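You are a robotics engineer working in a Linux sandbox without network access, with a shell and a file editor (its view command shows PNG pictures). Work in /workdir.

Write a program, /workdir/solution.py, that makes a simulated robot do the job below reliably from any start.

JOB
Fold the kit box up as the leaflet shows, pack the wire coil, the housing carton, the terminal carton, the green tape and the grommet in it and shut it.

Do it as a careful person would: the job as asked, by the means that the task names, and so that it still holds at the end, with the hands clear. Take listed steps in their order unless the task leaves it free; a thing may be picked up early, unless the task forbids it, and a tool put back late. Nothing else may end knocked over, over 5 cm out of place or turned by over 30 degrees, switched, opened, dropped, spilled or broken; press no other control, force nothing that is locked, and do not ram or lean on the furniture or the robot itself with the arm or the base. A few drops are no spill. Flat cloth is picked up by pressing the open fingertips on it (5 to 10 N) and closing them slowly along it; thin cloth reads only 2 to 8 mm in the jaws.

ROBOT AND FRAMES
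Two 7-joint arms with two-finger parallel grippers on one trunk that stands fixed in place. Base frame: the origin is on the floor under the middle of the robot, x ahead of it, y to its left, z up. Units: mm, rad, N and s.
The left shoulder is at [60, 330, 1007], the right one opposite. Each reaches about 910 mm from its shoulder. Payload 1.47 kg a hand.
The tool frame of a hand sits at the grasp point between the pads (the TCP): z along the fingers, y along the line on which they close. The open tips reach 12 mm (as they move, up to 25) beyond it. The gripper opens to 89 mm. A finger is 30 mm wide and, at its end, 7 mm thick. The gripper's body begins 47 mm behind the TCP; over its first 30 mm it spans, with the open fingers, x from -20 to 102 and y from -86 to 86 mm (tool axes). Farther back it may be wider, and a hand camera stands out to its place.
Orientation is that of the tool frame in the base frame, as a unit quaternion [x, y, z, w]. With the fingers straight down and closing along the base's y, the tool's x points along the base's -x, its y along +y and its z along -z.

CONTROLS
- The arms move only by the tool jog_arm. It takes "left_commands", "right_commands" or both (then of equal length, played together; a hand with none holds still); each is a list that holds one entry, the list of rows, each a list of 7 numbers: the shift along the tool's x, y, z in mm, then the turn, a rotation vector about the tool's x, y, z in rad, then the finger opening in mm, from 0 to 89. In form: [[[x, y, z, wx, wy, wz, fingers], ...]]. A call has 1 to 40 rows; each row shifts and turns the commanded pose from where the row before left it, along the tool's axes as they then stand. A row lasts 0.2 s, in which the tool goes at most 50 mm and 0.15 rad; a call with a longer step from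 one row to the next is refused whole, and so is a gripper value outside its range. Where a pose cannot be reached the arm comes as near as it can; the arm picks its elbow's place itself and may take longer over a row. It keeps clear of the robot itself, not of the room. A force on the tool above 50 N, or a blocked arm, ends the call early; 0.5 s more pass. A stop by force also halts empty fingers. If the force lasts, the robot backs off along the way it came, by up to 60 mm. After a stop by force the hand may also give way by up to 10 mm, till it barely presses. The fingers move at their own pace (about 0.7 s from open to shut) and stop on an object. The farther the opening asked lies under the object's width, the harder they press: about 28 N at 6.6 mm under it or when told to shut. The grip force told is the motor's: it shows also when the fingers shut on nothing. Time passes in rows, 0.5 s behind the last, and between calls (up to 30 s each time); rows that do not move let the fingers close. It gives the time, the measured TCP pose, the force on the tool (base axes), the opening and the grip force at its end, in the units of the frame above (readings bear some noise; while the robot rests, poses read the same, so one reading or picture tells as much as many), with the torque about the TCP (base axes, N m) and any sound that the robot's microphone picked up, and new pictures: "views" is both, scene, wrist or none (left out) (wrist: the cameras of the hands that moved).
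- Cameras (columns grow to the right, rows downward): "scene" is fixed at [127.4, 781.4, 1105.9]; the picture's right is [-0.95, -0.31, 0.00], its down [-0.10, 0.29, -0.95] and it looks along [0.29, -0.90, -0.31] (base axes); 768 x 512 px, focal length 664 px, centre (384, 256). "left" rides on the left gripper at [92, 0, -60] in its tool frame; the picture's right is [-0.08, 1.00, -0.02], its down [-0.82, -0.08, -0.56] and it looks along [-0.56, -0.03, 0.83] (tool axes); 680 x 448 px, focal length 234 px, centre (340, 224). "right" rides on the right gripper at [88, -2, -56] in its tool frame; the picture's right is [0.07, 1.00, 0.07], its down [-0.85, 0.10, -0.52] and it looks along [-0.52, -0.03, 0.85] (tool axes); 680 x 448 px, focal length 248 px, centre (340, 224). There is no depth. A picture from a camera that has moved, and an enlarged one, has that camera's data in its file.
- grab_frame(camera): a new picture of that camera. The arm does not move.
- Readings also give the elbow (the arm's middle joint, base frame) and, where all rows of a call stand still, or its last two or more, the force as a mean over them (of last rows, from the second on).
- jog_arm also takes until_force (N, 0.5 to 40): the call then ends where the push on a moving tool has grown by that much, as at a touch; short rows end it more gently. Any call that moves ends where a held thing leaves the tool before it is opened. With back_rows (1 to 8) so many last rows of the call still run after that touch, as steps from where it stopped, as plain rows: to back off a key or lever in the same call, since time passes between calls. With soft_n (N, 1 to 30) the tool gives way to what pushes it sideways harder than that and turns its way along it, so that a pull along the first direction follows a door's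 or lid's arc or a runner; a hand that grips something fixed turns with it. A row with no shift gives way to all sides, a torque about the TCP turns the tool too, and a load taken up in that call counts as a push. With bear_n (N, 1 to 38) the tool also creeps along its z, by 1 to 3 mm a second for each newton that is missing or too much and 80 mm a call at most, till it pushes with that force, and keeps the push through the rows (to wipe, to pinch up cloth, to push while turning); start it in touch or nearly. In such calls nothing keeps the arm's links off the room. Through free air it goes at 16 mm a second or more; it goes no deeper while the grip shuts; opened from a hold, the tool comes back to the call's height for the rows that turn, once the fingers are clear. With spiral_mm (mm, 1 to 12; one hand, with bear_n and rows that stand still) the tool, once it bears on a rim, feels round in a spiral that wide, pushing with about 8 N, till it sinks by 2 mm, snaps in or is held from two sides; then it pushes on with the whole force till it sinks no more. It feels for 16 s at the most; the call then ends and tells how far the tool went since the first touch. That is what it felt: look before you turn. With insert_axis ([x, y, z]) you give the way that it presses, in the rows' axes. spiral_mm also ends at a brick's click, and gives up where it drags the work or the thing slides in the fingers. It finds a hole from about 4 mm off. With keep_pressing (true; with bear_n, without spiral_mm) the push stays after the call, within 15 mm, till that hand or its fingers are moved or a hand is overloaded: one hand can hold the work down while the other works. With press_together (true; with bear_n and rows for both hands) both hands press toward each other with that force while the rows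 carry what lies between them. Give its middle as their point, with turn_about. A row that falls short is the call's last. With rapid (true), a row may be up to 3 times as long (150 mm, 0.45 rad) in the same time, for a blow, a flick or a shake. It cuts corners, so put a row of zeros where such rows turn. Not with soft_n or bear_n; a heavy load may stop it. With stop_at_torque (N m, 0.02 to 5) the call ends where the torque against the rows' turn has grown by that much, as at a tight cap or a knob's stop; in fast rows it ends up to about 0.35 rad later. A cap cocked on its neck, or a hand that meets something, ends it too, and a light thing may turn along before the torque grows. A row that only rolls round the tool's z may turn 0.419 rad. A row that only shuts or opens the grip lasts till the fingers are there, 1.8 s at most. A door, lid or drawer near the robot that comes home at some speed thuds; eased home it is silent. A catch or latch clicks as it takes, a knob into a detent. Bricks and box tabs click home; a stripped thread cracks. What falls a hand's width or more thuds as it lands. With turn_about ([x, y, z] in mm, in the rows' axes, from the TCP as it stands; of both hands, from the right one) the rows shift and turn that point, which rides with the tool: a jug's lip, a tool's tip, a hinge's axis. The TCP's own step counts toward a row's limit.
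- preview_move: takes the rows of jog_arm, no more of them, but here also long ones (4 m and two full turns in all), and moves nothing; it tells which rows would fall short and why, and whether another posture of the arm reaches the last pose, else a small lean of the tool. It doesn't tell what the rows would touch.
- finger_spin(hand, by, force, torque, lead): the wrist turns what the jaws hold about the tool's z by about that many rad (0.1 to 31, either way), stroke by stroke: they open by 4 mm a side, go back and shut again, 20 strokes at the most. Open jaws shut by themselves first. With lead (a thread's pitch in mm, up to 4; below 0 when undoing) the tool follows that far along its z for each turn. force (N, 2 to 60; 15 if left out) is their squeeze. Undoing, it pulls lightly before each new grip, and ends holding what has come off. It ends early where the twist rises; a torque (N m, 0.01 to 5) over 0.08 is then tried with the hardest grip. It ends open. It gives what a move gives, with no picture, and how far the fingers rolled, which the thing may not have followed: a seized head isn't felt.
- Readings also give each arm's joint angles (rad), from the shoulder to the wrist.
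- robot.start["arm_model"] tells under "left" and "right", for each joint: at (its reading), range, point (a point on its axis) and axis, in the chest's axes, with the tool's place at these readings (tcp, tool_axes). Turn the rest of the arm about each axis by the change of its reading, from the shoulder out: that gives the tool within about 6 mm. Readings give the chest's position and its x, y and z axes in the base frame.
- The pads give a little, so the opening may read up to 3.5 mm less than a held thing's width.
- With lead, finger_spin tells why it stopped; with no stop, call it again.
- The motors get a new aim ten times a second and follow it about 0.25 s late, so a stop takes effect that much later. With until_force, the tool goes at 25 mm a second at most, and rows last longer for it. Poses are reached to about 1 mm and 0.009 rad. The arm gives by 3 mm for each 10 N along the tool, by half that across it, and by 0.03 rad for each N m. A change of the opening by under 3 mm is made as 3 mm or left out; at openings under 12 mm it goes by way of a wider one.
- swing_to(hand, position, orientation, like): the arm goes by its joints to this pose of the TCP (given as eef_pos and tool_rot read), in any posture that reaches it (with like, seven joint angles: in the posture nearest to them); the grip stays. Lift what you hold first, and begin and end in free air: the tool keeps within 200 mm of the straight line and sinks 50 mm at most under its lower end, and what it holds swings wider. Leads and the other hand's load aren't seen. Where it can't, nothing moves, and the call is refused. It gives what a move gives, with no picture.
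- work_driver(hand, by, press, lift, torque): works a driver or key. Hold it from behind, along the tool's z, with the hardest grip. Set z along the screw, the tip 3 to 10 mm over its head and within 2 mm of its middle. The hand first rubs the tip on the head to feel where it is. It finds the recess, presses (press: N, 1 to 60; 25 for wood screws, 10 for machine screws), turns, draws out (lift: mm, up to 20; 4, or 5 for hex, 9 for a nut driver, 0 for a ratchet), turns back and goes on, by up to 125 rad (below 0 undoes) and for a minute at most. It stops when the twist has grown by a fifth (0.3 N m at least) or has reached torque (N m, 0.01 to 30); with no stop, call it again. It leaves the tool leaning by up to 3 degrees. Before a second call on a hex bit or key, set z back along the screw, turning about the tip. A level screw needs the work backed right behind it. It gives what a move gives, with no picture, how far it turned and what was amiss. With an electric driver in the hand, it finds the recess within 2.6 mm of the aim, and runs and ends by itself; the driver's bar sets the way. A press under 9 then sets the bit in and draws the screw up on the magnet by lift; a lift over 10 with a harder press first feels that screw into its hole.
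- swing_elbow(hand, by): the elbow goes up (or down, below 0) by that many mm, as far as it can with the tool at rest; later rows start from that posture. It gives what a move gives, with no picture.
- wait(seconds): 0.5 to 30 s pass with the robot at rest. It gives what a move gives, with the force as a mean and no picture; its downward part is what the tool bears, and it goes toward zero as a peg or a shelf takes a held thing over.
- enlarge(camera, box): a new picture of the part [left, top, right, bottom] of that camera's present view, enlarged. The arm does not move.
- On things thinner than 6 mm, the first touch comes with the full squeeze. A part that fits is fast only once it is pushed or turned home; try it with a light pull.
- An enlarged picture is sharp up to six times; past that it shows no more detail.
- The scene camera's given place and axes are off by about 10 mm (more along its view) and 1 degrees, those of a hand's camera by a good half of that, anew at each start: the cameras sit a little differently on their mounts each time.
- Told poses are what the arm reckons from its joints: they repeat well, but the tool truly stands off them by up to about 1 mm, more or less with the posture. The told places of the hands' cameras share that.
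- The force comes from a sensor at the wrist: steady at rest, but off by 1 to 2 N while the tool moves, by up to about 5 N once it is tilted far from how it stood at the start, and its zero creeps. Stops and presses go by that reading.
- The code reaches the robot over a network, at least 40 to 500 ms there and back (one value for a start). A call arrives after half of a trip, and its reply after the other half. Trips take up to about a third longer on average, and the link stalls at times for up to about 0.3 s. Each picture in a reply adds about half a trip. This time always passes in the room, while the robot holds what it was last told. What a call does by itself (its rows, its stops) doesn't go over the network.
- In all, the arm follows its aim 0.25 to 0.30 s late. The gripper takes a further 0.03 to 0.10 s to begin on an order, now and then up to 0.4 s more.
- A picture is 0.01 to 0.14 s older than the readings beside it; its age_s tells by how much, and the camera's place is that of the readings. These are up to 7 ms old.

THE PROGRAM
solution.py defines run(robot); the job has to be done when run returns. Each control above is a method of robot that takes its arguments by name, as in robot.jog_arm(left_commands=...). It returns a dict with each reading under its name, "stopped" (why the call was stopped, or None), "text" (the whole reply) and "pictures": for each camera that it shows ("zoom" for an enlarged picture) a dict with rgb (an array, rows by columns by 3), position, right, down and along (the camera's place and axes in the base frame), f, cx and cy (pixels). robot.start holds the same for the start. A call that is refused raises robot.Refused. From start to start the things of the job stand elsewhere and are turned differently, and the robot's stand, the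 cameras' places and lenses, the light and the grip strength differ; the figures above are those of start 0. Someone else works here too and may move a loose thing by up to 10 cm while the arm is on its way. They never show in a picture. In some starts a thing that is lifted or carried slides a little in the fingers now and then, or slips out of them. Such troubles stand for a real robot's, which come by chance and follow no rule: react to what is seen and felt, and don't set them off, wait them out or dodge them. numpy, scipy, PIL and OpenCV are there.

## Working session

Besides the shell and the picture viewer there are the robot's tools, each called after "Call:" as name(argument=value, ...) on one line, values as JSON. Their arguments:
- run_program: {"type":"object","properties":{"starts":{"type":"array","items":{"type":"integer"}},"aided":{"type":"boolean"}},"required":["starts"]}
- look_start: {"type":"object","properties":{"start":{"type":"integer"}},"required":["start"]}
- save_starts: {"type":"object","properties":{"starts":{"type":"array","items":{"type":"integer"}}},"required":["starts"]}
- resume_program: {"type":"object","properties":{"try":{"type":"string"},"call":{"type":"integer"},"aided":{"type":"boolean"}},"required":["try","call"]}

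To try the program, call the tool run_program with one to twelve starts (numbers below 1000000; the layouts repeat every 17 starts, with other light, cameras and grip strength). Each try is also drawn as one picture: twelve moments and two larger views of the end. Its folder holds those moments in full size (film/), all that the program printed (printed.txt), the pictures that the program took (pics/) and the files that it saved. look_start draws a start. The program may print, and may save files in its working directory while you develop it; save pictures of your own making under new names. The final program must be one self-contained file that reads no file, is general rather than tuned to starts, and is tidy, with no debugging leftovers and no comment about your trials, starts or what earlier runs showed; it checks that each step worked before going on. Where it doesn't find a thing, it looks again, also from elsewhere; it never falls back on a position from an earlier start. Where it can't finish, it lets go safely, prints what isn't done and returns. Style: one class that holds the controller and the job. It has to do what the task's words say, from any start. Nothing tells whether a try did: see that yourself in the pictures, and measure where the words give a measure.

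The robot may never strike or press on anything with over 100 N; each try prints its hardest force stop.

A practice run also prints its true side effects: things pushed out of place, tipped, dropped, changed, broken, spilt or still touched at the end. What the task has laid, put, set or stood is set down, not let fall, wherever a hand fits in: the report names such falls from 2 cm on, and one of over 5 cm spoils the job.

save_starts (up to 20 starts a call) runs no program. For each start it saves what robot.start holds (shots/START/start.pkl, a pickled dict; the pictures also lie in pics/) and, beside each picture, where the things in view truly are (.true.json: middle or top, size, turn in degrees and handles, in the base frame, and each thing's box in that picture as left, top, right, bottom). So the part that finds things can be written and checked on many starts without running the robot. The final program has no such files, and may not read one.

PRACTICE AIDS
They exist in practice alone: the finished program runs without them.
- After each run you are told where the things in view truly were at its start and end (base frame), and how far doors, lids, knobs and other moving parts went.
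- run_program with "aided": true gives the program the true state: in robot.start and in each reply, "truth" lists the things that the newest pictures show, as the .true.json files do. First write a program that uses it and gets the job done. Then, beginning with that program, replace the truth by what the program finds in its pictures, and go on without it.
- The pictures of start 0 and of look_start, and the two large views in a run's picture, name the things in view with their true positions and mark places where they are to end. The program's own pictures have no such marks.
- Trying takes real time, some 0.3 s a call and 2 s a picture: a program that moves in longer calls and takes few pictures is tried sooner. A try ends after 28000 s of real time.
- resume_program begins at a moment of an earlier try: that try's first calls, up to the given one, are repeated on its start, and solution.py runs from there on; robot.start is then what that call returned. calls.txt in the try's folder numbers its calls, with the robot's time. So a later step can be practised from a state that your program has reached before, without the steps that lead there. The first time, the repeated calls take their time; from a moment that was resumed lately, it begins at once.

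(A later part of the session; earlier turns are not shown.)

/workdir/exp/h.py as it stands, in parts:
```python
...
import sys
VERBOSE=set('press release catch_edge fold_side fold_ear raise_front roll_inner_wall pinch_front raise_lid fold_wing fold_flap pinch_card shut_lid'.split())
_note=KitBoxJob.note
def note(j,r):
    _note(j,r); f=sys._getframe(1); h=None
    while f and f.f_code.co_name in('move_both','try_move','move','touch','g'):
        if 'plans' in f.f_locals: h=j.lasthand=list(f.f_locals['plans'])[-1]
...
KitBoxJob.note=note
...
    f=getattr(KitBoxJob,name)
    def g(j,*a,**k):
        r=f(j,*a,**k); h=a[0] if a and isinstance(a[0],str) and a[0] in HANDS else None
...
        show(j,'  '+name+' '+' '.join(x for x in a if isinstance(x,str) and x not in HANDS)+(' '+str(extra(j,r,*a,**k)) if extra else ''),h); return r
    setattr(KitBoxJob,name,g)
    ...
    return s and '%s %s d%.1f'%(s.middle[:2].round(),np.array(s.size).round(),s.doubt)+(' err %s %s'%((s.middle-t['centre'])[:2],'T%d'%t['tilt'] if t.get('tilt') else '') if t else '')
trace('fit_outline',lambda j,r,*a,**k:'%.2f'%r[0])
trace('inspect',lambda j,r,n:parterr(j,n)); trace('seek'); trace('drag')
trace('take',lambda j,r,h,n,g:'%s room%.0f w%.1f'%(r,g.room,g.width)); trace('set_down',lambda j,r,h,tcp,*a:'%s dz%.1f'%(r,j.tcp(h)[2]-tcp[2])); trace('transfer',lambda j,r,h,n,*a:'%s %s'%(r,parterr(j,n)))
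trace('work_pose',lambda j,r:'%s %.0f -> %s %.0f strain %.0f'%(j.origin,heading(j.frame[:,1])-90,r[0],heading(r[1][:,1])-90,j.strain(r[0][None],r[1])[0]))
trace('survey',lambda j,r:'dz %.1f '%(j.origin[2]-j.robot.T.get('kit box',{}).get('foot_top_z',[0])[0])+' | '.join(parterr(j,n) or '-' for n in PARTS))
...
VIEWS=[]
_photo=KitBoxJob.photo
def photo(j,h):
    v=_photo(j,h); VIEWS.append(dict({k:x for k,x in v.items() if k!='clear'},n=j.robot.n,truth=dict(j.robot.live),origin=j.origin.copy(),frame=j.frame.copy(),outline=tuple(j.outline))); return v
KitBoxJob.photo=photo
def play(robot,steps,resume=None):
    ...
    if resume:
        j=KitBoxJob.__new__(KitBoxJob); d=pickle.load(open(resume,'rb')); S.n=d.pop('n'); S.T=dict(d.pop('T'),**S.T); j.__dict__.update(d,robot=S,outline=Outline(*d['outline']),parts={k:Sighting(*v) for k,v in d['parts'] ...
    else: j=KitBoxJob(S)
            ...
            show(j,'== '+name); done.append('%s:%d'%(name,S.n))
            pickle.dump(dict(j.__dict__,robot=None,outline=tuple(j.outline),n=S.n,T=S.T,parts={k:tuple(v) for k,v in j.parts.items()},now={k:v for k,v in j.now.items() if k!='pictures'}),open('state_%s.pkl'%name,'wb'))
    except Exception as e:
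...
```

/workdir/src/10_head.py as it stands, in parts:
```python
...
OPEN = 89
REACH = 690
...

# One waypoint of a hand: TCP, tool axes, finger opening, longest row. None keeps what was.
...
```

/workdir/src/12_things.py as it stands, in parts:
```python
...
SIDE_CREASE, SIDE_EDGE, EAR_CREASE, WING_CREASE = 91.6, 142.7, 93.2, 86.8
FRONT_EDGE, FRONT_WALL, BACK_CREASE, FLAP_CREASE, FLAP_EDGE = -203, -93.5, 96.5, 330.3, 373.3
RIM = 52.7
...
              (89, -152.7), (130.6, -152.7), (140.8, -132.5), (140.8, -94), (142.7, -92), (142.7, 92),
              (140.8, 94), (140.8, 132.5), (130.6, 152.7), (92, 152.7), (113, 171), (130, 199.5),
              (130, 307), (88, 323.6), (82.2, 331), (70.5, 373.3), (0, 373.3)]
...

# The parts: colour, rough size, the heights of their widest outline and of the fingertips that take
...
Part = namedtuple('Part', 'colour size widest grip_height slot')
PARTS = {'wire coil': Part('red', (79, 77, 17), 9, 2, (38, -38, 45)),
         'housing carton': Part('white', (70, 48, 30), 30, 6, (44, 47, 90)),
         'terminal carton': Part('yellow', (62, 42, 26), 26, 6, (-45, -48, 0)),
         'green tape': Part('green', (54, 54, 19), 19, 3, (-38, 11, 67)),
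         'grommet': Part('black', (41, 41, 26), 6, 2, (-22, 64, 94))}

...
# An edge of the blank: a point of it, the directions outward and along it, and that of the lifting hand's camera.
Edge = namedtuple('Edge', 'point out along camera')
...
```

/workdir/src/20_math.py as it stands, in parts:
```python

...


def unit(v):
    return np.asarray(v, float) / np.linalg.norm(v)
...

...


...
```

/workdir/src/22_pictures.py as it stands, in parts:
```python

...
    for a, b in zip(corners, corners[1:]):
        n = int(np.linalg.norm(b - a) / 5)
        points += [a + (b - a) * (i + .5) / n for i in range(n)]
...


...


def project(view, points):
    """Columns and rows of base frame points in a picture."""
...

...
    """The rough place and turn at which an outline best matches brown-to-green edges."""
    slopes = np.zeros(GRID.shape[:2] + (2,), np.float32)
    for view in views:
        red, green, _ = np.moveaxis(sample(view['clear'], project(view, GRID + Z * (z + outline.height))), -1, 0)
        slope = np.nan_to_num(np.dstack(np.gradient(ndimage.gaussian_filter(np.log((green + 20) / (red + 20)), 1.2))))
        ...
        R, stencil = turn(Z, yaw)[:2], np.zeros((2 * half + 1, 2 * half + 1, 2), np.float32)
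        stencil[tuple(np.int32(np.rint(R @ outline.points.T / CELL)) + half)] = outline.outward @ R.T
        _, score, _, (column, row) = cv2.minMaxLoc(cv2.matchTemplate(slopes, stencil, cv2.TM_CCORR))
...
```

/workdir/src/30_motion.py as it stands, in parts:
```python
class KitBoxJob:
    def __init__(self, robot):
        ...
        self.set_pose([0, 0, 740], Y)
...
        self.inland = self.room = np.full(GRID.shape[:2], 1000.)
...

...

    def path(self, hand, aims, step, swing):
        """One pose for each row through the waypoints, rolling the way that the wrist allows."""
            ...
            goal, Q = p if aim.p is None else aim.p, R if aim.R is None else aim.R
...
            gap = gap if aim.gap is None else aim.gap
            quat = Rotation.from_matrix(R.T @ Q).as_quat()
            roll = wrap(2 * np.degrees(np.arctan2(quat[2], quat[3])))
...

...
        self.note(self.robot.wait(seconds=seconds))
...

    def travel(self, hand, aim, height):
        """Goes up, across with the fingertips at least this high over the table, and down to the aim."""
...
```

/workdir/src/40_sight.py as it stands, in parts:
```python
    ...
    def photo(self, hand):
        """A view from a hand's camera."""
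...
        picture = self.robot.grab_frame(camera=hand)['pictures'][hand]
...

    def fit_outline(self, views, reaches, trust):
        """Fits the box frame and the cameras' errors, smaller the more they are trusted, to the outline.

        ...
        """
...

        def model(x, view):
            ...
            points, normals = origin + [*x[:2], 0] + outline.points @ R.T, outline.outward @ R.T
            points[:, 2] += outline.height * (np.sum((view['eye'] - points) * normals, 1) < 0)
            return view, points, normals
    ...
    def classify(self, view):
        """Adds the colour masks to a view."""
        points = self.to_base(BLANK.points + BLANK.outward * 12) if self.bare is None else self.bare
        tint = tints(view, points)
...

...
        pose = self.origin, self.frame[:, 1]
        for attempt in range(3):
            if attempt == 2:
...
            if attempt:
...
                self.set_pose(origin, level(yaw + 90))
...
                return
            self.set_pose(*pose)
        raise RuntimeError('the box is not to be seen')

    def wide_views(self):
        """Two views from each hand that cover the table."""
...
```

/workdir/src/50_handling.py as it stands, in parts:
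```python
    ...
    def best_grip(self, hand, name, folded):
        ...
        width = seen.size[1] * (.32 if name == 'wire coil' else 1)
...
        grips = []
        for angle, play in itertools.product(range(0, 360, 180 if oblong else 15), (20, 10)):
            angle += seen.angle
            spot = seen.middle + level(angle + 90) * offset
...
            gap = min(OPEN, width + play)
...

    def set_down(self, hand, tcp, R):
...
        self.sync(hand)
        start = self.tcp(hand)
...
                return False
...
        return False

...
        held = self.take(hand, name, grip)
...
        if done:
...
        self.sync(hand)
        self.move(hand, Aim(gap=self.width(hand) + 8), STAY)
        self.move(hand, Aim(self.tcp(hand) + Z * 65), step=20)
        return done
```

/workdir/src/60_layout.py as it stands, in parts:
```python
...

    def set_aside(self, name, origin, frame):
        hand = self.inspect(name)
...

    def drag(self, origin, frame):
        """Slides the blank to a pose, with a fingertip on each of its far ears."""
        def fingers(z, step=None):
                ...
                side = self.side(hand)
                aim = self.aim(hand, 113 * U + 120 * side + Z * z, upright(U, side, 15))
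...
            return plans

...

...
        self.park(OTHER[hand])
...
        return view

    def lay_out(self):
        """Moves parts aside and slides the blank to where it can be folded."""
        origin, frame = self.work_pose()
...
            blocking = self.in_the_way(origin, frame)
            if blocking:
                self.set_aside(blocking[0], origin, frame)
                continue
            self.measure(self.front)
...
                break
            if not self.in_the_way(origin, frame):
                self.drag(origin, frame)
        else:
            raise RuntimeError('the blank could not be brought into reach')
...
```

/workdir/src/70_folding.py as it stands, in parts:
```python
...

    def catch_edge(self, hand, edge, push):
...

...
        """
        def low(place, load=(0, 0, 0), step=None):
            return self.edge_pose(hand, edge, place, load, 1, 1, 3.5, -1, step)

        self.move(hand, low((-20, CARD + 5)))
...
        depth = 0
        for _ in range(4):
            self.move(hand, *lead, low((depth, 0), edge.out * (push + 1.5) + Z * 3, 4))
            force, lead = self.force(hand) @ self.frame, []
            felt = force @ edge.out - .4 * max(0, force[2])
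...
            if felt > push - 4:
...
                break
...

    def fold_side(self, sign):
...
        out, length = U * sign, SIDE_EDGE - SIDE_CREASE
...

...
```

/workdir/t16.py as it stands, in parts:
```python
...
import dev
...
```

```bash
cd /workdir
python3 - <<'E'
from ed import *
# ---- motion
sub('src/30_motion.py','''        R = self.ease(hand, tip - R[:, 2] * 260) @ R
''','')
sub('src/30_motion.py','''    def path(self, hand, aims, step, swing):''','''    def eased(self, hand, p, R):
        """The pose, leaning about the fingertips toward the shoulder as far as the arm's length calls for."""
        wrist = p - R[:, 2] * WRIST_BEHIND - self.shoulder(hand)
        spindle = np.cross(R[:, 2], wrist)
        excess = np.hypot(wrist @ R[:, 2], np.linalg.norm(spindle) - WRIST_ASIDE) - ARM
        leaning = turn(spindle, max(0, excess) / 4.2) @ R
        return p + (R - leaning)[:, 2] * tip_length(0), leaning

    def path(self, hand, aims, step, swing):''')
sub('src/30_motion.py','''            gap = gap if aim.gap is None else aim.gap
''','''            if aim.p is not None:
                goal, Q = self.eased(hand, goal, Q)
            gap = gap if aim.gap is None else aim.gap
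''')
method('src/30_motion.py','ease','')
sub('src/10_head.py','REACH = 690\n','REACH = 690\nARM, WRIST_BEHIND, WRIST_ASIDE = 624, 247, 76\n')
method('src/30_motion.py','wait','''
    def wait(self, hand, seconds=.5):
        """Rests; returns the mean force on a hand, in the box frame."""
        self.note(self.robot.wait(seconds=seconds))
        return self.now.get(hand + '_mean force', self.force(hand)) @ self.frame
''')
sub('src/30_motion.py','self.flat = np.ones(len(OUTLINE), bool)','self.outline = BLANK')
# ---- outline
sub('src/12_things.py','''# An edge of the blank''','''# What shows of the box from above: points of its edge on the table, their outward directions, its height there.
Outline = namedtuple('Outline', 'points outward height')
# An edge of the blank''')
s=open('src/22_pictures.py').read(); a=s.index('def blank_outline'); b=s.index('def project')
s=s[:a]+'''def outline_of(half, height):
    """The outline through these corners and their mirror images."""
    corners = np.array([(u, v, 0) for u, v in half])
    points, outward = [], []
    for a, b in zip(corners, corners[1:]):
        n = int(np.linalg.norm(b - a) / 5)
        points += [a + (b - a) * (i + .5) / n for i in range(n)]
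        outward += [unit(np.cross(b - a, Z))] * n
    return Outline(*(np.vstack([rows, np.multiply(rows, [-1, 1, 1])]) for rows in (points, outward)), height)


BLANK, TRAY = outline_of(HALF_BLANK, CARD), outline_of(HALF_TRAY, RIM)


'''+s[b:]
s=s.replace('def search_blank(views, z, flat):','def search_outline(views, z, outline):').replace('at which the flat part of the outline','at which an outline').replace('OUTLINE[flat]','outline.points').replace('OUTWARD[flat]','outline.outward').replace('GRID + Z * z))','GRID + Z * (z + outline.height)))')
open('src/22_pictures.py','w').write(s)
sub('src/12_things.py','''HALF_OUTLINE = [(0, -203), (33, -203), (35, -206.5), (65, -206.5), (67, -203), (85.7, -203), (89, -156),
                (89, -152.7), (130.6, -152.7), (140.8, -132.5), (140.8, -94), (142.7, -92), (142.7, 92),
                (140.8, 94), (140.8, 132.5), (130.6, 152.7), (92, 152.7), (113, 171), (130, 199.5),
                (130, 307), (88, 323.6), (82.2, 331), (70.5, 373.3), (0, 373.3)]
''','''HALF_BLANK = [(0, -203), (33, -203), (35, -206.5), (65, -206.5), (67, -203), (85.7, -203), (89, -156),
              (89, -152.7), (130.6, -152.7), (140.8, -132.5), (140.8, -94), (142.7, -92), (142.7, 92),
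              (140.8, 94), (140.8, 132.5), (130.6, 152.7), (92, 152.7), (113, 171), (130, 199.5),
              (130, 307), (88, 323.6), (82.2, 331), (70.5, 373.3), (0, 373.3)]
HALF_TRAY = [(0, -98.3), (93, -98.3), (93, 90)]
''')
sub('src/12_things.py','FLAP_CREASE = -203, -93.5, 96.5, 330.3','FLAP_CREASE, FLAP_EDGE = -203, -93.5, 96.5, 330.3, 373.3')
for a,b in (('(-39, 41, -45)','(38, -38, 45)'),('(40, 45, -90)','(44, 47, 90)'),('(-45, -40, 0)','(-45, -48, 0)'),('(45, -45, 0)','(-38, 11, 67)'),('(0, -20, 0)','(-22, 64, 94)')): sub('src/12_things.py',a,b)
s=open('src/40_sight.py').read()
s=s.replace('OUTLINE[self.flat]','outline.points').replace('OUTWARD[self.flat]','outline.outward').replace('origin, frame = self.origin, self.frame','origin, frame, outline = self.origin, self.frame, self.outline').replace('+= CARD * (np','+= outline.height * (np').replace('search_blank','search_outline').replace('self.flat)','self.outline)').replace('OUTLINE','BLANK.points').replace('OUTWARD','BLANK.outward').replace('fit_blank','fit_outline').replace('to the flat outline','to the outline').replace('self.wait(.5)','self.wait(hand)')
open('src/40_sight.py','w').write(s)
sub('exp/h.py',"trace('fit_blank'","trace('fit_outline'"); sub('exp/h.py',"flat=j.flat.copy()","outline=tuple(j.outline)")
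sub('exp/h.py',"robot=S,parts=","robot=S,outline=Outline(*d['outline']),parts="); sub('exp/h.py',"robot=None,","robot=None,outline=tuple(j.outline),")
sub('src/60_layout.py','''                plans[hand] = [aim._replace(p=aim.p + Z * 15 * abs(aim.R[2, 0]))]
''','''                p, R = self.eased(hand, aim.p, aim.R)
                plans[hand] = [Aim(p + Z * 15 * abs(R[2, 0]), R, 0, step)]
''')
sub('src/60_layout.py','upright(U, side, 15), 0, step)','upright(U, side, 15))')
# ---- handling
sub('src/50_handling.py','R = self.ease(hand, spot) @ upright(level(angle))','R = self.eased(hand, spot + Z * 70, upright(level(angle)))[1]')
sub('src/50_handling.py','''        offsets = np.array([1, -1]) * (seen.size[1] - width) / 2 if name == 'wire coil' else [0]
''','''        offset = np.linalg.det(self.frame) * (seen.size[1] - width) / 2
''')
sub('src/50_handling.py','for angle, offset, play in itertools.product(range(0, 360, 180 if oblong else 15), offsets, (20, 10))','for angle, play in itertools.product(range(0, 360, 180 if oblong else 15), (20, 10))')
method('src/50_handling.py','set_down','''
    def set_down(self, hand, tcp, R):
        """Carries what the hand holds to a pose and lowers it; tells whether it came to stand there."""
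        self.sync(hand)
        start = self.tcp(hand)
        floor = [-np.inf, -np.inf, tcp[2] + self.headroom(start, tcp)]
        self.move(hand, Aim(np.maximum(start, floor)), Aim(np.maximum(tcp, floor), R), step=30)
        for shift in (0, 6, -6, 12, -12):
            self.move(hand, Aim(tcp + R[:, 0] * shift + Z * 62, R))
            if not self.holds(hand) or not (self.touch(hand, 56, step=5, force=3) or self.touch(hand, 14, force=2.5)):
                return False
            if self.tcp(hand)[2] < tcp[2] + 12:
                return self.holds(hand)
            self.move(hand, Aim(self.tcp(hand) + Z * 8))
        return False
''')
method('src/50_handling.py','transfer','''
    def transfer(self, hand, name, grip, middle, angle):
        """Takes a part and sets it down with its middle at this place, turned by this angle; tells whether that worked."""
        seen, change = self.parts[name], turn(Z, angle)
        held = self.take(hand, name, grip)
        done = held is not None and self.set_down(hand, self.footing(middle) + change @ held, change @ grip.R)
        if done:
            self.parts[name] = seen._replace(middle=middle, angle=seen.angle + angle)
        elif held is not None and self.holds(hand):
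            self.set_down(hand, self.footing(seen.middle) + held, grip.R)
        self.sync(hand)
        self.move(hand, Aim(gap=self.width(hand) + 8), STAY)
        self.move(hand, Aim(self.tcp(hand) + Z * 65), step=20)
        return done
''')
method('src/60_layout.py','set_aside','''
    def set_aside(self, name, origin, frame):
        hand = self.inspect(name)
        self.transfer(hand, name, self.best_grip(hand, name, self.folded), self.free_spot(hand, name, origin, frame), 0)
''')
method('src/60_layout.py','lay_out','''
    def lay_out(self):
        """Moves parts aside and slides the blank to where it can be folded."""
        origin, frame = self.work_pose()
        for attempt in range(14):
            blocking = self.in_the_way(origin, frame)
            if blocking:
                self.set_aside(blocking[0], origin, frame)
                continue
            self.measure(self.front)
            near = np.linalg.norm(self.origin - origin) < 25 and self.frame[:, 1] @ frame[:, 1] > cos(4)
            easy = self.strain(self.origin[None], self.frame) < self.strain(origin[None], frame) + 8 + 3 * attempt
            if near and easy and not self.in_the_way(self.origin, self.frame):
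                break
            if not self.in_the_way(origin, frame):
                self.drag(origin, frame)
        else:
            raise RuntimeError('the blank could not be brought into reach')
        for name in PARTS:
            if self.best_grip(self.nearer(self.parts[name].middle), name, folded=True).room < 3:
                self.set_aside(name, self.origin, self.frame)
''')
# ---- folding
F='src/70_folding.py'
s=open(F).read(); s=s[:s.index('    def catch_edge')]+'''    def catch_edge(self, hand, edge, push):
        """Pushes one finger's sharp corner against an edge, to lift it and hand it on to the other finger's face.

        Returns the edge where it was felt, and the waypoints of that lift.
        """
        def low(place, load=(0, 0, 0), step=None):
            return self.edge_pose(hand, edge, place, load, 1, 1, 3.5, -1, step)

        self.move(hand, low((-20, CARD + 5)))
        if self.touch(hand, 11):
            edge = edge._replace(point=edge.point + Z * np.clip(self.tip(hand)[2] - CARD - .8, -2, 1.5))
        lead = [low((-20, CARD + 5)), low((5, CARD + 5)), STAY, low((5, 0), Z * 2), low((0, 0), Z * 2 + edge.out)]
        depth = 0
        for _ in range(4):
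            self.move(hand, *lead, low((depth, 0), edge.out * (push + 1.5) + Z * 3, 4))
            force, lead = self.force(hand) @ self.frame, []
            felt = force @ edge.out - .4 * max(0, force[2])
            depth -= np.clip((push - felt) * .7, -3, 5)
            if felt > push - 4:
                edge = edge._replace(point=edge.point + edge.out * depth)
                break
        walk = ((0, 3), 1, 3.5, 1), ((-.3, 6.5), 1, 3.5, 5.5), ((-.3, 6.5), 1, 0, 5.5), ((-.3, 1), -1, -3.5, 5.5)
        return edge, [self.edge_pose(hand, edge, place, edge.out * push - Z, finger, 1, yaw, roll)
                      for place, finger, yaw, roll in walk]

    def fold_side(self, sign):
        """Folds a side wall so far inward that it springs back to upright; tells whether it was felt to the end."""
        out, length = U * sign, SIDE_EDGE - SIDE_CREASE
        outside = self.to_base(out * 165)
        hand = self.front if self.reach(self.front, outside) < REACH - 10 else self.nearer(outside)
        self.measure(hand)
        edge = Edge(out * SIDE_EDGE - self.side(hand) * 28, out, -self.side(hand), U)
        self.travel(hand, self.aim(hand, edge.point + Z * 25, gap=50), 70)
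        self.pin(OTHER[hand], -35 * sign, 45, 5 * sign)
        edge, aims = self.catch_edge(hand, edge, 12)

        def against(angle, load, clear=0):
            radial, normal = out * cos(angle) + Z * sin(angle), out * sin(angle) - Z * cos(angle)
            point = radial * length - Z * 10 if angle < 90 else radial * (length - 10) + Z * CARD / 2
            point = point + normal * (CARD / 2 + clear)
            apart = edge._replace(point=edge.point - edge.along * np.interp(angle, [60, 115], [0, 55]))
            share = np.interp(angle, [52, 85], [1, 0])
            return self.edge_pose(hand, apart, (point @ out - length, point[2]), normal * load, share=share)

        for angle in np.arange(14, 53, 7.5):
            place = length * (cos(angle) - 1), length * sin(angle) - np.interp(angle, [17, 52], [5.5, 9])
            load = out * np.interp(angle, [17, 52], [12, 3]) - Z * np.interp(angle, [17, 35], [2, 1])
            aims.append(self.edge_pose(hand, edge, place, load))
        self.move(hand, *aims, *(against(angle, 4) for angle in range(60, 141, 8)))
        if self.wait(hand) @ out < 1.5:
            return False
        for load in range(11, 26, 2):
            self.move(hand, against(150, load), STAY, STAY, STAY)
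            corner = self.tip(hand) - edge.point - out * (15.5 - length) - Z * CARD / 2
            if heading([corner @ out, corner[2]]) > 147:
                break
        self.move(hand, against(150, 9))
        self.wait(hand, 8)
        self.move(hand, *(against(angle, 0, 5) for angle in (139, 127, 115, 102, 90)), against(90, 0, 20))
        points, outward, height = self.outline
        flat = (points[:, 0] * sign < 88) | (abs(points[:, 1]) > 153)
        self.outline = Outline(points[flat], outward[flat], height)
        return True

    def fold_ear(self, hand, sign):
        """Swings an ear inward so far that it springs back to square; tells whether it was felt."""
        side, aims = self.side(hand), []
        hinge = U * sign * SIDE_CREASE + side * EAR_CREASE + Z * 21.5
        for angle in np.linspace(-65, 155, 16):
            along, behind = side * cos(angle) - U * sign * sin(angle), side * sin(angle) + U * sign * cos(angle)
            finger = max(abs(behind) @ [15, 6.5, 0], abs(behind) @ [8, 13, 0])
            aims.append(self.aim(hand, hinge + along * 44 + behind * (finger + CARD / 2)))
        self.travel(hand, aims[0], 70)
        self.move(hand, *aims)
        spring = self.wait(hand, 2)
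        self.move(hand, *aims[:-8:-1], Aim(aims[-7].p + Z * 60))
        return (spring - self.wait(hand, 1)) @ behind > .25

    def straddle(self, v, z, gap, lean, step=5):
        """The waypoint of the front hand astride the front wall, with its inner fingertip at this place."""
        middle = V * v + Z * z - (V * cos(lean) + Z * sin(lean)) * gap / 2
        return self.aim(self.front, middle, upright(U, -V, lean), gap, step)

    def raise_front(self):
        """Lifts the front panel by its edge until the inner wall hangs over the ears; tells whether it is felt there."""
        hand = self.front
        edge = Edge(V * FRONT_EDGE, -V, U, -V)
        self.travel(hand, self.aim(hand, edge.point + Z * 25, upright(-V), 50), 90)
        edge, aims = self.catch_edge(hand, edge, 8)
        for inward, z, push in ((1.3, 9.5, 6), (5.3, 23, 4.5), (12.4, 36, 3.5), (24.3, 49, 3), (40.6, 60, 3)):
            aims += [self.edge_pose(hand, edge, (-inward, z), -V * push, step=8), STAY]
        for inward, z, share in ((59.4, 70, .5), (79.5, 82, 0), (103, 85.5, 0), (126, 82.5, 0), (140, 74.5, 0), (144.5, 66, 0)):
            load = Z * 2 * (1 - share) - V * (1 + share)
            aims.append(self.edge_pose(hand, edge, (-inward, z), load, share=share, step=8))
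        self.move(hand, *aims)
        if self.wait(hand)[2] < 1.5:
            return False
        self.move(hand, *(self.straddle(-63, 64, gap, 0, None) for gap in range(0, 61, 12)), STAY)
        return True

    def roll_inner_wall(self):
        """Closes the inner wall on the front wall and presses its tabs home; tells whether the wall stands."""
        hand = self.front
        for pose in ((-60, 64, 60, 20), (-56, 60, 58, 20), (-55, 52, 54, 20), (-55, 44, 52, 20), (-58, 35, 48, 20),
                     (-62, 27, 42, 16), (-68, 20, 33, 12), (-63, 8, 36, 0)):
            self.move(hand, self.straddle(*pose), STAY)
            if np.linalg.norm(self.force(hand)) > 22:
                break
        else:
            self.move(hand, *(self.straddle(gap - 98, 7, gap, 0) for gap in (28, 22, 16, 8, 0)), STAY, STAY)
        if self.width(hand) < 12:
            self.move(hand, self.straddle(-80, 14, 30, 0), STAY, self.aim(hand, [0, FRONT_WALL, 64], gap=30),
                      self.aim(hand, [0, FRONT_WALL, 62]), STAY, STAY)
            self.press(hand, -Z * 27)
            stands = abs(self.tip(hand)[2] - RIM - 1) < 4
            self.release(hand)
            if stands:
                return True
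        self.move(hand, self.straddle(-62, 100, 85, 20, 15), self.straddle(-62, 68, 85, 20))
        return False

    def pinch_front(self):
        """Takes the box by its front wall; tells whether the wall is in the fingers."""
        hand = self.front
        self.measure(hand)
        self.travel(hand, self.aim(hand, [0, FRONT_WALL, 62], gap=36), 75)
        self.move(hand, STAY, self.aim(hand, [0, FRONT_WALL, 15], gap=36), self.aim(hand, [0, FRONT_WALL, 15]), STAY, STAY)
        return 6 < self.width(hand) < 13

    def under_lid(self, angle, v):
        """The waypoint of a finger outside this point of the lid, which is in line with the back wall at this angle."""
        return self.aim(self.rear, lid_point(angle, 0, v, -12), SLANTED)

    def raise_lid(self, end, top):
        """Tilts the box, slips a finger under the lid's end and folds it up with the back wall; tells whether it was felt."""
        hand, tilt = self.rear, turn(U, 15)
        self.travel(hand, self.aim(hand, [0, end + 40, 50], SLANTED), 190)
        self.move(self.front, self.aim(self.front, [0, -97, 12] + tilt @ [0, 3.5, 15], tilt @ DOWN), swing=.05)
        self.move(hand, self.aim(hand, [0, end - 30, 50], SLANTED), self.aim(hand, [0, end - 40, 72], SLANTED))
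        self.move_both({self.front: [self.aim(self.front, [0, FRONT_WALL, 15])],
                        hand: [self.aim(hand, [0, end - 55, 88], SLANTED, step=4)]}, swing=.05)
        arc = [self.under_lid(angle, np.interp(angle, [35, 65], [end - 27, 305])) for angle in range(30, top + 1, 10)]
        self.move(hand, *arc)
        spring = self.wait(hand, 3)
        self.move(hand, *arc[::-1], self.under_lid(27, end + 35))
        return (spring - self.wait(hand, 1)) @ V > .3

    def pinch_card(self, hand, *aims):
        """Goes through waypoints that end in a pinch; backs out again unless the fingers hold card."""
        self.move(hand, *aims, STAY, STAY)
        if 1.2 < self.width(hand) < 6:
            return True
        self.move(hand, *aims[-2::-1])
        return False

    def fold_wing(self, sign, lid):
        """Twists a wing of the lid, which rests at this angle, so far that it springs back to square."""
        hand, frame = self.rear, turn(U, lid)

        def pinch(angle, gap=0, back=0, slant=None):
            slant = slant or np.interp(angle, [15, 130], [8, 42])
            across = frame @ (U * sign * cos(angle) + Z * sin(angle))
            away = frame @ V * cos(slant) + across * sin(slant)
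            tip = lid_point(lid, sign * WING_CREASE, 301) + across * 29 + away * back
            return self.aim(hand, tip, axes(-away, -across), gap)

        self.move(hand, Aim(self.to_base([0, 400, 240])))
        if not self.pinch_card(hand, pinch(0, 60, 70), STAY, pinch(0, 60), pinch(0)):
            return False
        self.move(hand, *map(pinch, np.linspace(7.5, 150, 20)))
        self.wait(hand, 10)
        held = self.width(hand) > 1.2
        self.move(hand, *(pinch(angle, slant=42) for angle in np.linspace(140, 95, 6)),
                  pinch(95, 24, 0, 42), STAY, pinch(95, 24, 90, 42))
        return held

    def fold_flap(self, lid):
        """Tilts the flap of the lid, which rests at this angle, so far that it springs back to a little under square."""
        hand = self.rear

        def pinch(lid, angle, gap=0, back=0):
            along = turn(U, lid + angle) @ V
            return self.aim(hand, lid_point(lid, 0, FLAP_CREASE) + along * (16 + back), axes(-along, U), gap)

        self.move(hand, Aim(self.to_base([0, 420, 240])))
        if not self.pinch_card(hand, pinch(lid, 0, 60, 60), STAY, pinch(lid, 0, 60), pinch(lid, 0)):
            return False
        self.move(hand, *(pinch(lid + (3 - lid) * t, 135 * t) for t in np.linspace(0, 1, 14)))
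        self.wait(hand, 8)
        held = self.width(hand) > 1.2
        self.move(hand, *(pinch(3 + 17 * t, 135 - 54 * t) for t in np.linspace(0, 1, 7)),
                  pinch(20, 81, 24), STAY, pinch(20, 81, 24, 70))
        return held

    def fold_sides(self):
        for sign in (-1, 1):
            insist('a side wall did not come up', self.fold_side, sign)

    def fold_front(self):
        self.measure(self.front)
        self.travel(self.front, self.aim(self.front, [60, -140, 90]), 90)
        self.pin(self.rear, 0, 50)
        for sign in (1, -1):
            insist('a front ear was not felt', self.fold_ear, self.front, sign)
        insist('the front wall did not come up', self.raise_front)
        insist('the inner wall did not lock', self.roll_inner_wall)
        points, outward, height = self.outline
        self.outline = Outline(points[points[:, 1] > 0], outward[points[:, 1] > 0], height)

    def fold_back(self):
        insist('the front wall was not in the fingers', self.pinch_front)
        for sign in (1, -1):
            insist('a back ear was not felt', self.fold_ear, self.rear, sign)
        insist('the back wall did not come up', self.raise_lid, FLAP_EDGE, 100)

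    def fold_lid(self):
        rests = 33, 24, 42
        for sign in (-1, 1):
            if not any(self.fold_wing(sign, lid) for lid in rests):
                raise RuntimeError('a wing was not in the fingers')
        if not any(map(self.fold_flap, rests)):
            raise RuntimeError('the flap was not in the fingers')
        insist('the lid did not come up', self.raise_lid, FLAP_CREASE, 90)
        self.move(self.front, Aim(gap=30), STAY, STAY)
        self.outline, self.folded = TRAY, True
        self.measure(self.front)
'''
open(F,'w').write(s)
sub('src/20_math.py','DOWN = upright(U)\n','DOWN, SLANTED = upright(U), upright(-V, V, 45)\n')
sub('src/20_math.py','''def unit(v):''','''def insist(failure, step, *arguments, tries=3):
    """Repeats a step until it tells that it worked."""
    if not any(step(*arguments) for _ in range(tries)):
        raise RuntimeError(failure)


def unit(v):''')
method('src/60_layout.py','measure','''
    def measure(self, hand):
        """Locates the box from above; returns the view."""
        self.park(OTHER[hand])
        view = self.look_down(hand, self.to_base(V * (0 if self.folded else 60)))
        self.locate(hand, view)
        return view
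''')
method('src/40_sight.py','locate','''
    def locate(self, hand, view):
        """Measures where the box lies now, if need be in a second view from higher up."""
        pose = self.origin, self.frame[:, 1]
        for attempt in range(3):
            if attempt == 2:
                view = self.look_down(hand, self.origin, 400)
            if attempt:
                origin, yaw = search_outline([view], self.origin[2], self.outline)
                self.set_pose(origin, level(yaw + 90))
            if self.fit_outline([view], (12, 6, 3, 2), trust=100)[0] > .7:
                return
            self.set_pose(*pose)
        raise RuntimeError('the box is not to be seen')
''')
sub('exp/h.py',"trace('transfer',lambda j,r,n,*a:","trace('transfer',lambda j,r,h,n,*a:")
sub('exp/h.py',"VIEWS=[]","trace('wait',lambda j,r,h,*a:'%.2f %.2f %.2f'%tuple(r),lambda h,s=0:s>.6); trace('in_slot',lambda j,r,v,n:'%s %s'%(r,j.to_box(np.array(j.robot.T.get(n,{}).get('centre',[0,0,0])))))\nVIEWS=[]")
sub('exp/h.py',"def trace(name,extra=None):","def trace(name,extra=None,when=None):")
sub('exp/h.py',"        show(j,'  '+name+","        if when and not when(*a): return r\n        show(j,'  '+name+")
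sub('exp/h.py',"'move','wait','touch','g')","'move','touch','g')")
sub('exp/h.py',"fold_flap shut","fold_flap pinch_card shut_lid")
E
cat > src/80_packing.py <<'E'

    # ------------------------------------------------------------------ packing and shutting

    def in_slot(self, view, name):
        """Tells whether a view shows the part's colour at its place in the box."""
        part = PARTS[name]
        spots = np.array([level(angle) * part.size[1] * share for angle in range(0, 360, 15) for share in (.3, .4)])
        pixels = project(view, self.to_base(spots + [*part.slot[:2], CARD + part.widest]))
        mask = view['colours'][part.colour] | (view['colours']['white'] & ('carton' in name))
        return np.nanmean(sample(mask, pixels)) > .25

    def pack_part(self, name):
        """Sets a part into its place in the box, or first nearer if it lies far out; tells whether it is in."""
        hand = self.inspect(name)
        grip = self.best_grip(hand, name, folded=True)
        if -grip.R[2, 2] < cos(4):
            self.transfer(hand, name, grip, self.free_spot(hand, name, self.origin, self.frame), 0)
            return False
        u, v, angle = PARTS[name].slot
        middle, angle = self.to_base([u, v, 0]), heading(self.frame @ level(angle))
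        if name != 'wire coil':
            angle = self.bearing(hand, middle) + wrap(angle - self.bearing(hand, middle), 180)
        if not self.transfer(hand, name, grip, middle, angle - heading(grip.R[:, 0])):
            return False
        return self.in_slot(self.classify(self.measure(hand)), name)

    def pack(self):
        for name in PARTS:
            insist(f'the {name} did not get into the box', self.pack_part, name, tries=7)

    def on_lid(self, angle):
        """The waypoint of a finger on the lid once that has turned by this angle on the upright back wall."""
        return self.aim(self.rear, V * BACK_CREASE + Z * RIM + turn(U, angle) @ [0, 12, 150], SLANTED)

    def shut_lid(self):
        """Swings the lid shut, while a finger on the front wall holds the box and guides the flap in."""
        hand, guide = self.rear, upright(-V, -V, 22)
        self.measure(self.front)
        self.travel(self.front, self.aim(self.front, [0, -99, RIM + 4], guide), 90)
        self.press(self.front, -Z * 15)
        self.travel(hand, self.under_lid(13, 375), 190)
        self.move(hand, *(self.under_lid(angle, 305) for angle in (13, *range(30, 91, 15))), *map(self.on_lid, (10, 20, 30)))
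        free = self.try_move(hand, *map(self.on_lid, range(35, 86, 5)), until_force=10)
        self.release(self.front)
        self.move(self.front, Aim(self.tcp(self.front) - self.frame[:, 1] * 60))
        if free:
            self.try_move(hand, self.on_lid(88), self.on_lid(97), until_force=7)
            self.wait(hand, 8)
        down = self.tip(hand)[2] < RIM + 14
        self.move(hand, Aim(self.tcp(hand) + Z * 60), step=10)
        return free and down

    def shut(self):
        insist('the lid did not shut', self.shut_lid, tries=1)
        self.measure(self.front)

    # ------------------------------------------------------------------ the job

    def let_go(self):
        """Sets down what a hand still carries, opens the fingers and takes the hands clear."""
        for hand in HANDS:
            with contextlib.suppress(RuntimeError, self.robot.Refused):
                self.release(hand)
                self.sync(hand)
                if self.holds(hand) and self.width(hand) > 13:
                    self.touch(hand, self.tip(hand)[2], step=5, force=3)
                self.move(hand, Aim(gap=self.width(hand) + 20), STAY)
        for hand in HANDS:
            with contextlib.suppress(RuntimeError, self.robot.Refused):
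                self.park(hand)

    def run(self):
        steps = {'finding the things': self.survey, 'laying the blank out': self.lay_out,
                 'folding the sides': self.fold_sides, 'folding the front': self.fold_front,
                 'folding the back': self.fold_back, 'folding the wings and the flap': self.fold_lid,
                 'packing the parts': self.pack, 'shutting the box': self.shut}
        for number, step in enumerate(steps.values()):
            try:
                step()
            except (RuntimeError, self.robot.Refused) as trouble:
                print(f'Stopped, because {trouble}. Not done: {", ".join(list(steps)[number:])}.')
                break
        self.let_go()


def run(robot):
    KitBoxJob(robot).run()
E
cat > exp/r.py <<'E'
ALL=['survey','lay_out','fold_sides','fold_front','fold_back','fold_lid','pack','shut','let_go']
def run(robot):
    j=play(robot,ALL); j.wait('left',20)
E
./mk.sh exp/h.py exp/r.py; grep -n "self.ease(\|self.flat\|OUTLINE\|OUTWARD\|self.wait([0-9.]" src/*.py
```

```text
(no output)
```

Call:
run_program(starts=[30,20,29], aided=true)

```text
start 30: the program ran to its end; ended at 620 s after 278 calls; force stops 0; side effects: none; picture: runs/055_start30/film.png
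truly, at the start (base frame, mm): kit box middle [619.0, 151.0, 746.0], turned 174.0 degrees; wire coil middle [726.0, -273.0, 753.0]; kit box inside top [619.0, 150.0, 747.0], turned 174.0 degrees; housing carton middle [430.0, 286.0, 759.0], turned -70.0 degrees; terminal carton middle [598.0, 488.0, 757.0], turned -14.0 degrees; green tape middle [662.0, -431.0, 753.0], turned 104.0 degrees; grommet middle [540.0, -267.0, 758.0], turned -113.0 degrees; kit box right lid wing middle [487.0, -79.0, 746.0], turned to 0.0 degrees (shut 90.0, open 0.0); kit box lid flap middle [582.0, -198.0, 746.0], turned to 0.0 degrees (shut 90.0, open 0.0); kit box right side middle [503.0, 164.0, 746.0], turned to 0.0 degrees (shut 90.0, open 0.0); kit box lid middle [594.0, -87.0, 746.0], turned to 0.0 degrees (shut 90.0, open 0.0); kit box right front ear middle [516.0, 286.0, 746.0], turned to -0.0 degrees (shut 90.0, open 0.0); kit box right back ear middle [490.0, 43.0, 746.0], turned to 0.0 degrees (shut 90.0, open 0.0); kit box front wall middle [632.0, 273.0, 746.0], turned to -0.0 degrees (shut 90.0, open 0.0); kit box back wall middle [607.0, 30.0, 746.0], turned to -0.0 degrees (shut 90.0, open 0.0); kit box left lid wing middle [700.0, -101.0, 746.0], turned to 0.0 degrees (shut 90.0, open 0.0)
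truly, at the end (base frame, mm): kit box middle [514.0, 117.0, 746.0], turned 172.0 degrees; wire coil middle [714.0, -254.0, 753.0]; kit box inside top [514.0, 116.0, 747.0], turned 172.0 degrees; housing carton middle [440.0, 399.0, 759.0], turned -70.0 degrees; terminal carton middle [598.0, 488.0, 757.0], turned -14.0 degrees; green tape middle [662.0, -431.0, 753.0], turned 104.0 degrees; grommet middle [536.0, -325.0, 758.0], turned -114.0 degrees; kit box left lid wing middle [569.0, -112.0, 828.0], turned to 88.0 degrees (shut 90.0, open 0.0); spray bottle middle [796.0, -528.0, 879.0], turned -39.0 degrees; kit box lid flap middle [470.0, -181.0, 868.0], turned to 79.4 degrees (shut 90.0, open 0.0); kit box lid middle [481.0, -105.0, 808.0], turned to -0.8 degrees (shut 90.0, open 0.0); kit box wall top middle [528.0, 210.0, 797.0], turned to 87.1 degrees (shut 90.0, open 0.0); kit box left back ear middle [563.0, 15.0, 771.0], turned to 87.5 degrees (shut 90.0, open 0.0); kit box front wall middle [528.0, 213.0, 771.0], turned to 89.5 degrees (shut 90.0, open 0.0); kit box inner wall middle [527.0, 206.0, 772.0], turned to 92.1 degrees (shut 90.0, open 0.0); kit box back wall middle [497.0, -1.0, 757.0], turned to 26.6 degrees (shut 90.0, open 0.0)
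truly, parts that move: kit box right lid wing turns from 90 (shut) to 0 (open) degrees: 0 at the start, 0 to 147.4 on the way, 87.7 at the end; kit box lid flap turns from 90 (shut) to 0 (open) degrees: 0 at the start, -35.2 to 134.3 on the way, 79.4 at the end; kit box right side turns from 90 (shut) to 0 (open) degrees: 0 at the start, 0 to 149.8 on the way, 90 at the end; kit box lid turns from 90 (shut) to 0 (open) degrees: 0 at the start, -1.8 to 13.5 on the way, -0.8 at the end; kit box right front ear turns from 90 (shut) to 0 (open) degrees: -0 at the start, -40.7 to 152.8 on the way, 89.6 at the end; kit box right back ear turns from 90 (shut) to 0 (open) degrees: 0 at the start, -40.6 to 155.4 on the way, 90.7 at the end; kit box front wall turns from 90 (shut) to 0 (open) degrees: -0 at the start, -0 to 90.4 on the way, 89.5 at the end; kit box back wall turns from 90 (shut) to 0 (open) degrees: -0 at the start, -0.1 to 26.6 on the way, 26.6 at the end
FAILED 277 RuntimeError('the wire coil did not get into the box') ['pack', 'insist']
survey:33 lay_out:73 fold_sides:109 fold_front:148 fold_back:178 fold_lid:206 elbow -417

start 20: the program ran to its end; ended at 647 s after 284 calls; force stops 0; side effects: none; picture: runs/055_start20/film.png
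truly, at the start (base frame, mm): kit box middle [632.0, -16.0, 739.0], turned 14.0 degrees; wire coil middle [782.0, -339.0, 746.0]; kit box inside top [632.0, -14.0, 741.0], turned 14.0 degrees; housing carton middle [647.0, 395.0, 754.0], turned -138.0 degrees; terminal carton middle [592.0, -336.0, 751.0], turned -95.0 degrees; green tape middle [503.0, -273.0, 747.0], turned -140.0 degrees; grommet middle [424.0, 349.0, 750.0], turned 51.0 degrees; kit box left back ear middle [489.0, 75.0, 739.0], turned to 0.0 degrees (shut 90.0, open 0.0); kit box left front ear middle [548.0, -163.0, 739.0], turned to -0.0 degrees (shut 90.0, open 0.0); kit box left lid wing middle [470.0, 194.0, 739.0], turned to 0.0 degrees (shut 90.0, open 0.0); kit box back wall middle [603.0, 103.0, 739.0], turned to -0.0 degrees (shut 90.0, open 0.0); kit box lid middle [575.0, 217.0, 739.0], turned to 0.0 degrees (shut 90.0, open 0.0); kit box left side middle [518.0, -44.0, 739.0], turned to 0.0 degrees (shut 90.0, open 0.0); kit box wall top middle [668.0, -163.0, 739.0], turned to -0.0 degrees (shut 90.0, open 0.0); kit box front wall middle [661.0, -135.0, 739.0], turned to -0.0 degrees (shut 90.0, open 0.0); kit box inner wall middle [675.0, -190.0, 739.0], turned to 0.0 degrees (shut 90.0, open 0.0)
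truly, at the end (base frame, mm): kit box middle [523.0, 41.0, 739.0], turned 7.0 degrees; wire coil middle [783.0, -357.0, 746.0]; kit box inside top [522.0, 42.0, 741.0], turned 7.0 degrees; housing carton middle [684.0, 400.0, 754.0], turned -137.0 degrees; terminal carton middle [592.0, -336.0, 751.0], turned -95.0 degrees; green tape middle [503.0, -273.0, 747.0], turned -140.0 degrees; grommet middle [418.0, 459.0, 750.0], turned 51.0 degrees; kit box lid flap middle [488.0, 329.0, 875.0], turned to 77.1 degrees (shut 90.0, open 0.0); kit box lid middle [496.0, 261.0, 805.0], turned to 16.9 degrees (shut 90.0, open 0.0); kit box left lid wing middle [410.0, 242.0, 823.0], turned to 86.6 degrees (shut 90.0, open 0.0); kit box right lid wing middle [585.0, 263.0, 823.0], turned to 86.6 degrees (shut 90.0, open 0.0); kit box wall top middle [534.0, -52.0, 791.0], turned to 83.4 degrees (shut 90.0, open 0.0); kit box front wall middle [534.0, -55.0, 765.0], turned to 89.5 degrees (shut 90.0, open 0.0); kit box inner wall middle [533.0, -48.0, 766.0], turned to 95.7 degrees (shut 90.0, open 0.0); box leaflet middle [906.0, 34.0, 870.0], turned -75.0 degrees; kit box back wall middle [508.0, 161.0, 747.0], turned to 16.7 degrees (shut 90.0, open 0.0)
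truly, parts that move: kit box left back ear turns from 90 (shut) to 0 (open) degrees: 0 at the start, -41.2 to 154.5 on the way, 86.9 at the end; kit box left front ear turns from 90 (shut) to 0 (open) degrees: -0 at the start, -41.2 to 152.5 on the way, 89.6 at the end; kit box left lid wing turns from 90 (shut) to 0 (open) degrees: 0 at the start, 0 to 145.7 on the way, 86.6 at the end; kit box back wall turns from 90 (shut) to 0 (open) degrees: -0 at the start, -0 to 16.7 on the way, 16.7 at the end; kit box lid turns from 90 (shut) to 0 (open) degrees: 0 at the start, -1.3 to 57.4 on the way, 16.9 at the end; kit box left side turns from 90 (shut) to 0 (open) degrees: 0 at the start, 0 to 150.1 on the way, 90.4 at the end; kit box wall top turns from 90 (shut) to 0 (open) degrees: -0 at the start, -0 to 91.8 on the way, 83.4 at the end; kit box front wall turns from 90 (shut) to 0 (open) degrees: -0 at the start, -0 to 90.4 on the way, 89.5 at the end
FAILED 283 RuntimeError('the wire coil did not get into the box') ['pack', 'insist']
survey:33 lay_out:82 fold_sides:117 fold_front:157 fold_back:182 fold_lid:213 elbow -456

start 29: the program ran to its end; ended at 665 s after 285 calls; force stops 0; side effects: none; picture: runs/055_start29/film.png
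truly, at the start (base frame, mm): kit box middle [536.0, -253.0, 737.0], turned 13.0 degrees; wire coil middle [345.0, -465.0, 745.0]; kit box inside top [535.0, -252.0, 739.0], turned 13.0 degrees; housing carton middle [602.0, 209.0, 750.0], turned -44.0 degrees; terminal carton middle [444.0, -530.0, 749.0], turned -37.0 degrees; green tape middle [588.0, -518.0, 745.0], turned 155.0 degrees; grommet middle [760.0, 51.0, 749.0], turned -28.0 degrees; kit box lid middle [483.0, -20.0, 737.0], turned to 0.0 degrees (shut 90.0, open 0.0); kit box left front ear middle [449.0, -399.0, 737.0], turned to -0.0 degrees (shut 90.0, open 0.0); kit box lid flap middle [458.0, 89.0, 737.0], turned to 0.0 degrees (shut 90.0, open 0.0); kit box left lid wing middle [377.0, -41.0, 737.0], turned to 0.0 degrees (shut 90.0, open 0.0); kit box left side middle [422.0, -280.0, 737.0], turned to 0.0 degrees (shut 90.0, open 0.0); kit box right lid wing middle [586.0, 7.0, 737.0], turned to 0.0 degrees (shut 90.0, open 0.0); kit box front wall middle [563.0, -373.0, 737.0], turned to -0.0 degrees (shut 90.0, open 0.0); kit box wall top middle [569.0, -401.0, 737.0], turned to -0.0 degrees (shut 90.0, open 0.0); kit box inner wall middle [576.0, -429.0, 737.0], turned to 0.0 degrees (shut 90.0, open 0.0)
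truly, at the end (base frame, mm): kit box middle [467.0, -125.0, 737.0], turned -3.0 degrees; wire coil middle [340.0, -466.0, 745.0]; kit box inside top [468.0, -123.0, 739.0], turned -3.0 degrees; housing carton middle [670.0, 244.0, 750.0], turned -44.0 degrees; terminal carton middle [444.0, -530.0, 749.0], turned -37.0 degrees; green tape middle [588.0, -518.0, 745.0], turned 155.0 degrees; grommet middle [760.0, 51.0, 749.0], turned -28.0 degrees; kit box wall top middle [463.0, -219.0, 789.0], turned to 86.4 degrees (shut 90.0, open 0.0); kit box front wall middle [463.0, -222.0, 763.0], turned to 89.5 degrees (shut 90.0, open 0.0); kit box inner wall middle [463.0, -215.0, 764.0], turned to 92.7 degrees (shut 90.0, open 0.0); kit box lid flap middle [481.0, 166.0, 871.0], turned to 79.2 degrees (shut 90.0, open 0.0); kit box left side middle [376.0, -121.0, 763.0], turned to 90.1 degrees (shut 90.0, open 0.0); kit box right side middle [559.0, -129.0, 763.0], turned to 90.1 degrees (shut 90.0, open 0.0); kit box lid middle [478.0, 97.0, 802.0], turned to 15.8 degrees (shut 90.0, open 0.0); kit box left lid wing middle [389.0, 93.0, 820.0], turned to 86.6 degrees (shut 90.0, open 0.0); kit box right lid wing middle [565.0, 85.0, 820.0], turned to 86.8 degrees (shut 90.0, open 0.0)
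truly, parts that move: kit box lid turns from 90 (shut) to 0 (open) degrees: 0 at the start, -1.1 to 56.4 on the way, 15.8 at the end; kit box left front ear turns from 90 (shut) to 0 (open) degrees: -0 at the start, -39.1 to 152.4 on the way, 89.6 at the end; kit box lid flap turns from 90 (shut) to 0 (open) degrees: 0 at the start, -33.5 to 134 on the way, 79.2 at the end; kit box left lid wing turns from 90 (shut) to 0 (open) degrees: 0 at the start, 0 to 145.7 on the way, 86.6 at the end; kit box left side turns from 90 (shut) to 0 (open) degrees: 0 at the start, 0 to 149.4 on the way, 90.1 at the end; kit box right lid wing turns from 90 (shut) to 0 (open) degrees: 0 at the start, 0 to 145.8 on the way, 86.8 at the end; kit box front wall turns from 90 (shut) to 0 (open) degrees: -0 at the start, -0 to 90.5 on the way, 89.5 at the end; kit box wall top turns from 90 (shut) to 0 (open) degrees: -0 at the start, -0 to 97.5 on the way, 86.4 at the end
FAILED 284 RuntimeError('the wire coil did not get into the box') ['pack', 'insist']
survey:32 lay_out:68 fold_sides:105 fold_front:144 fold_back:177 fold_lid:214 elbow -495
```

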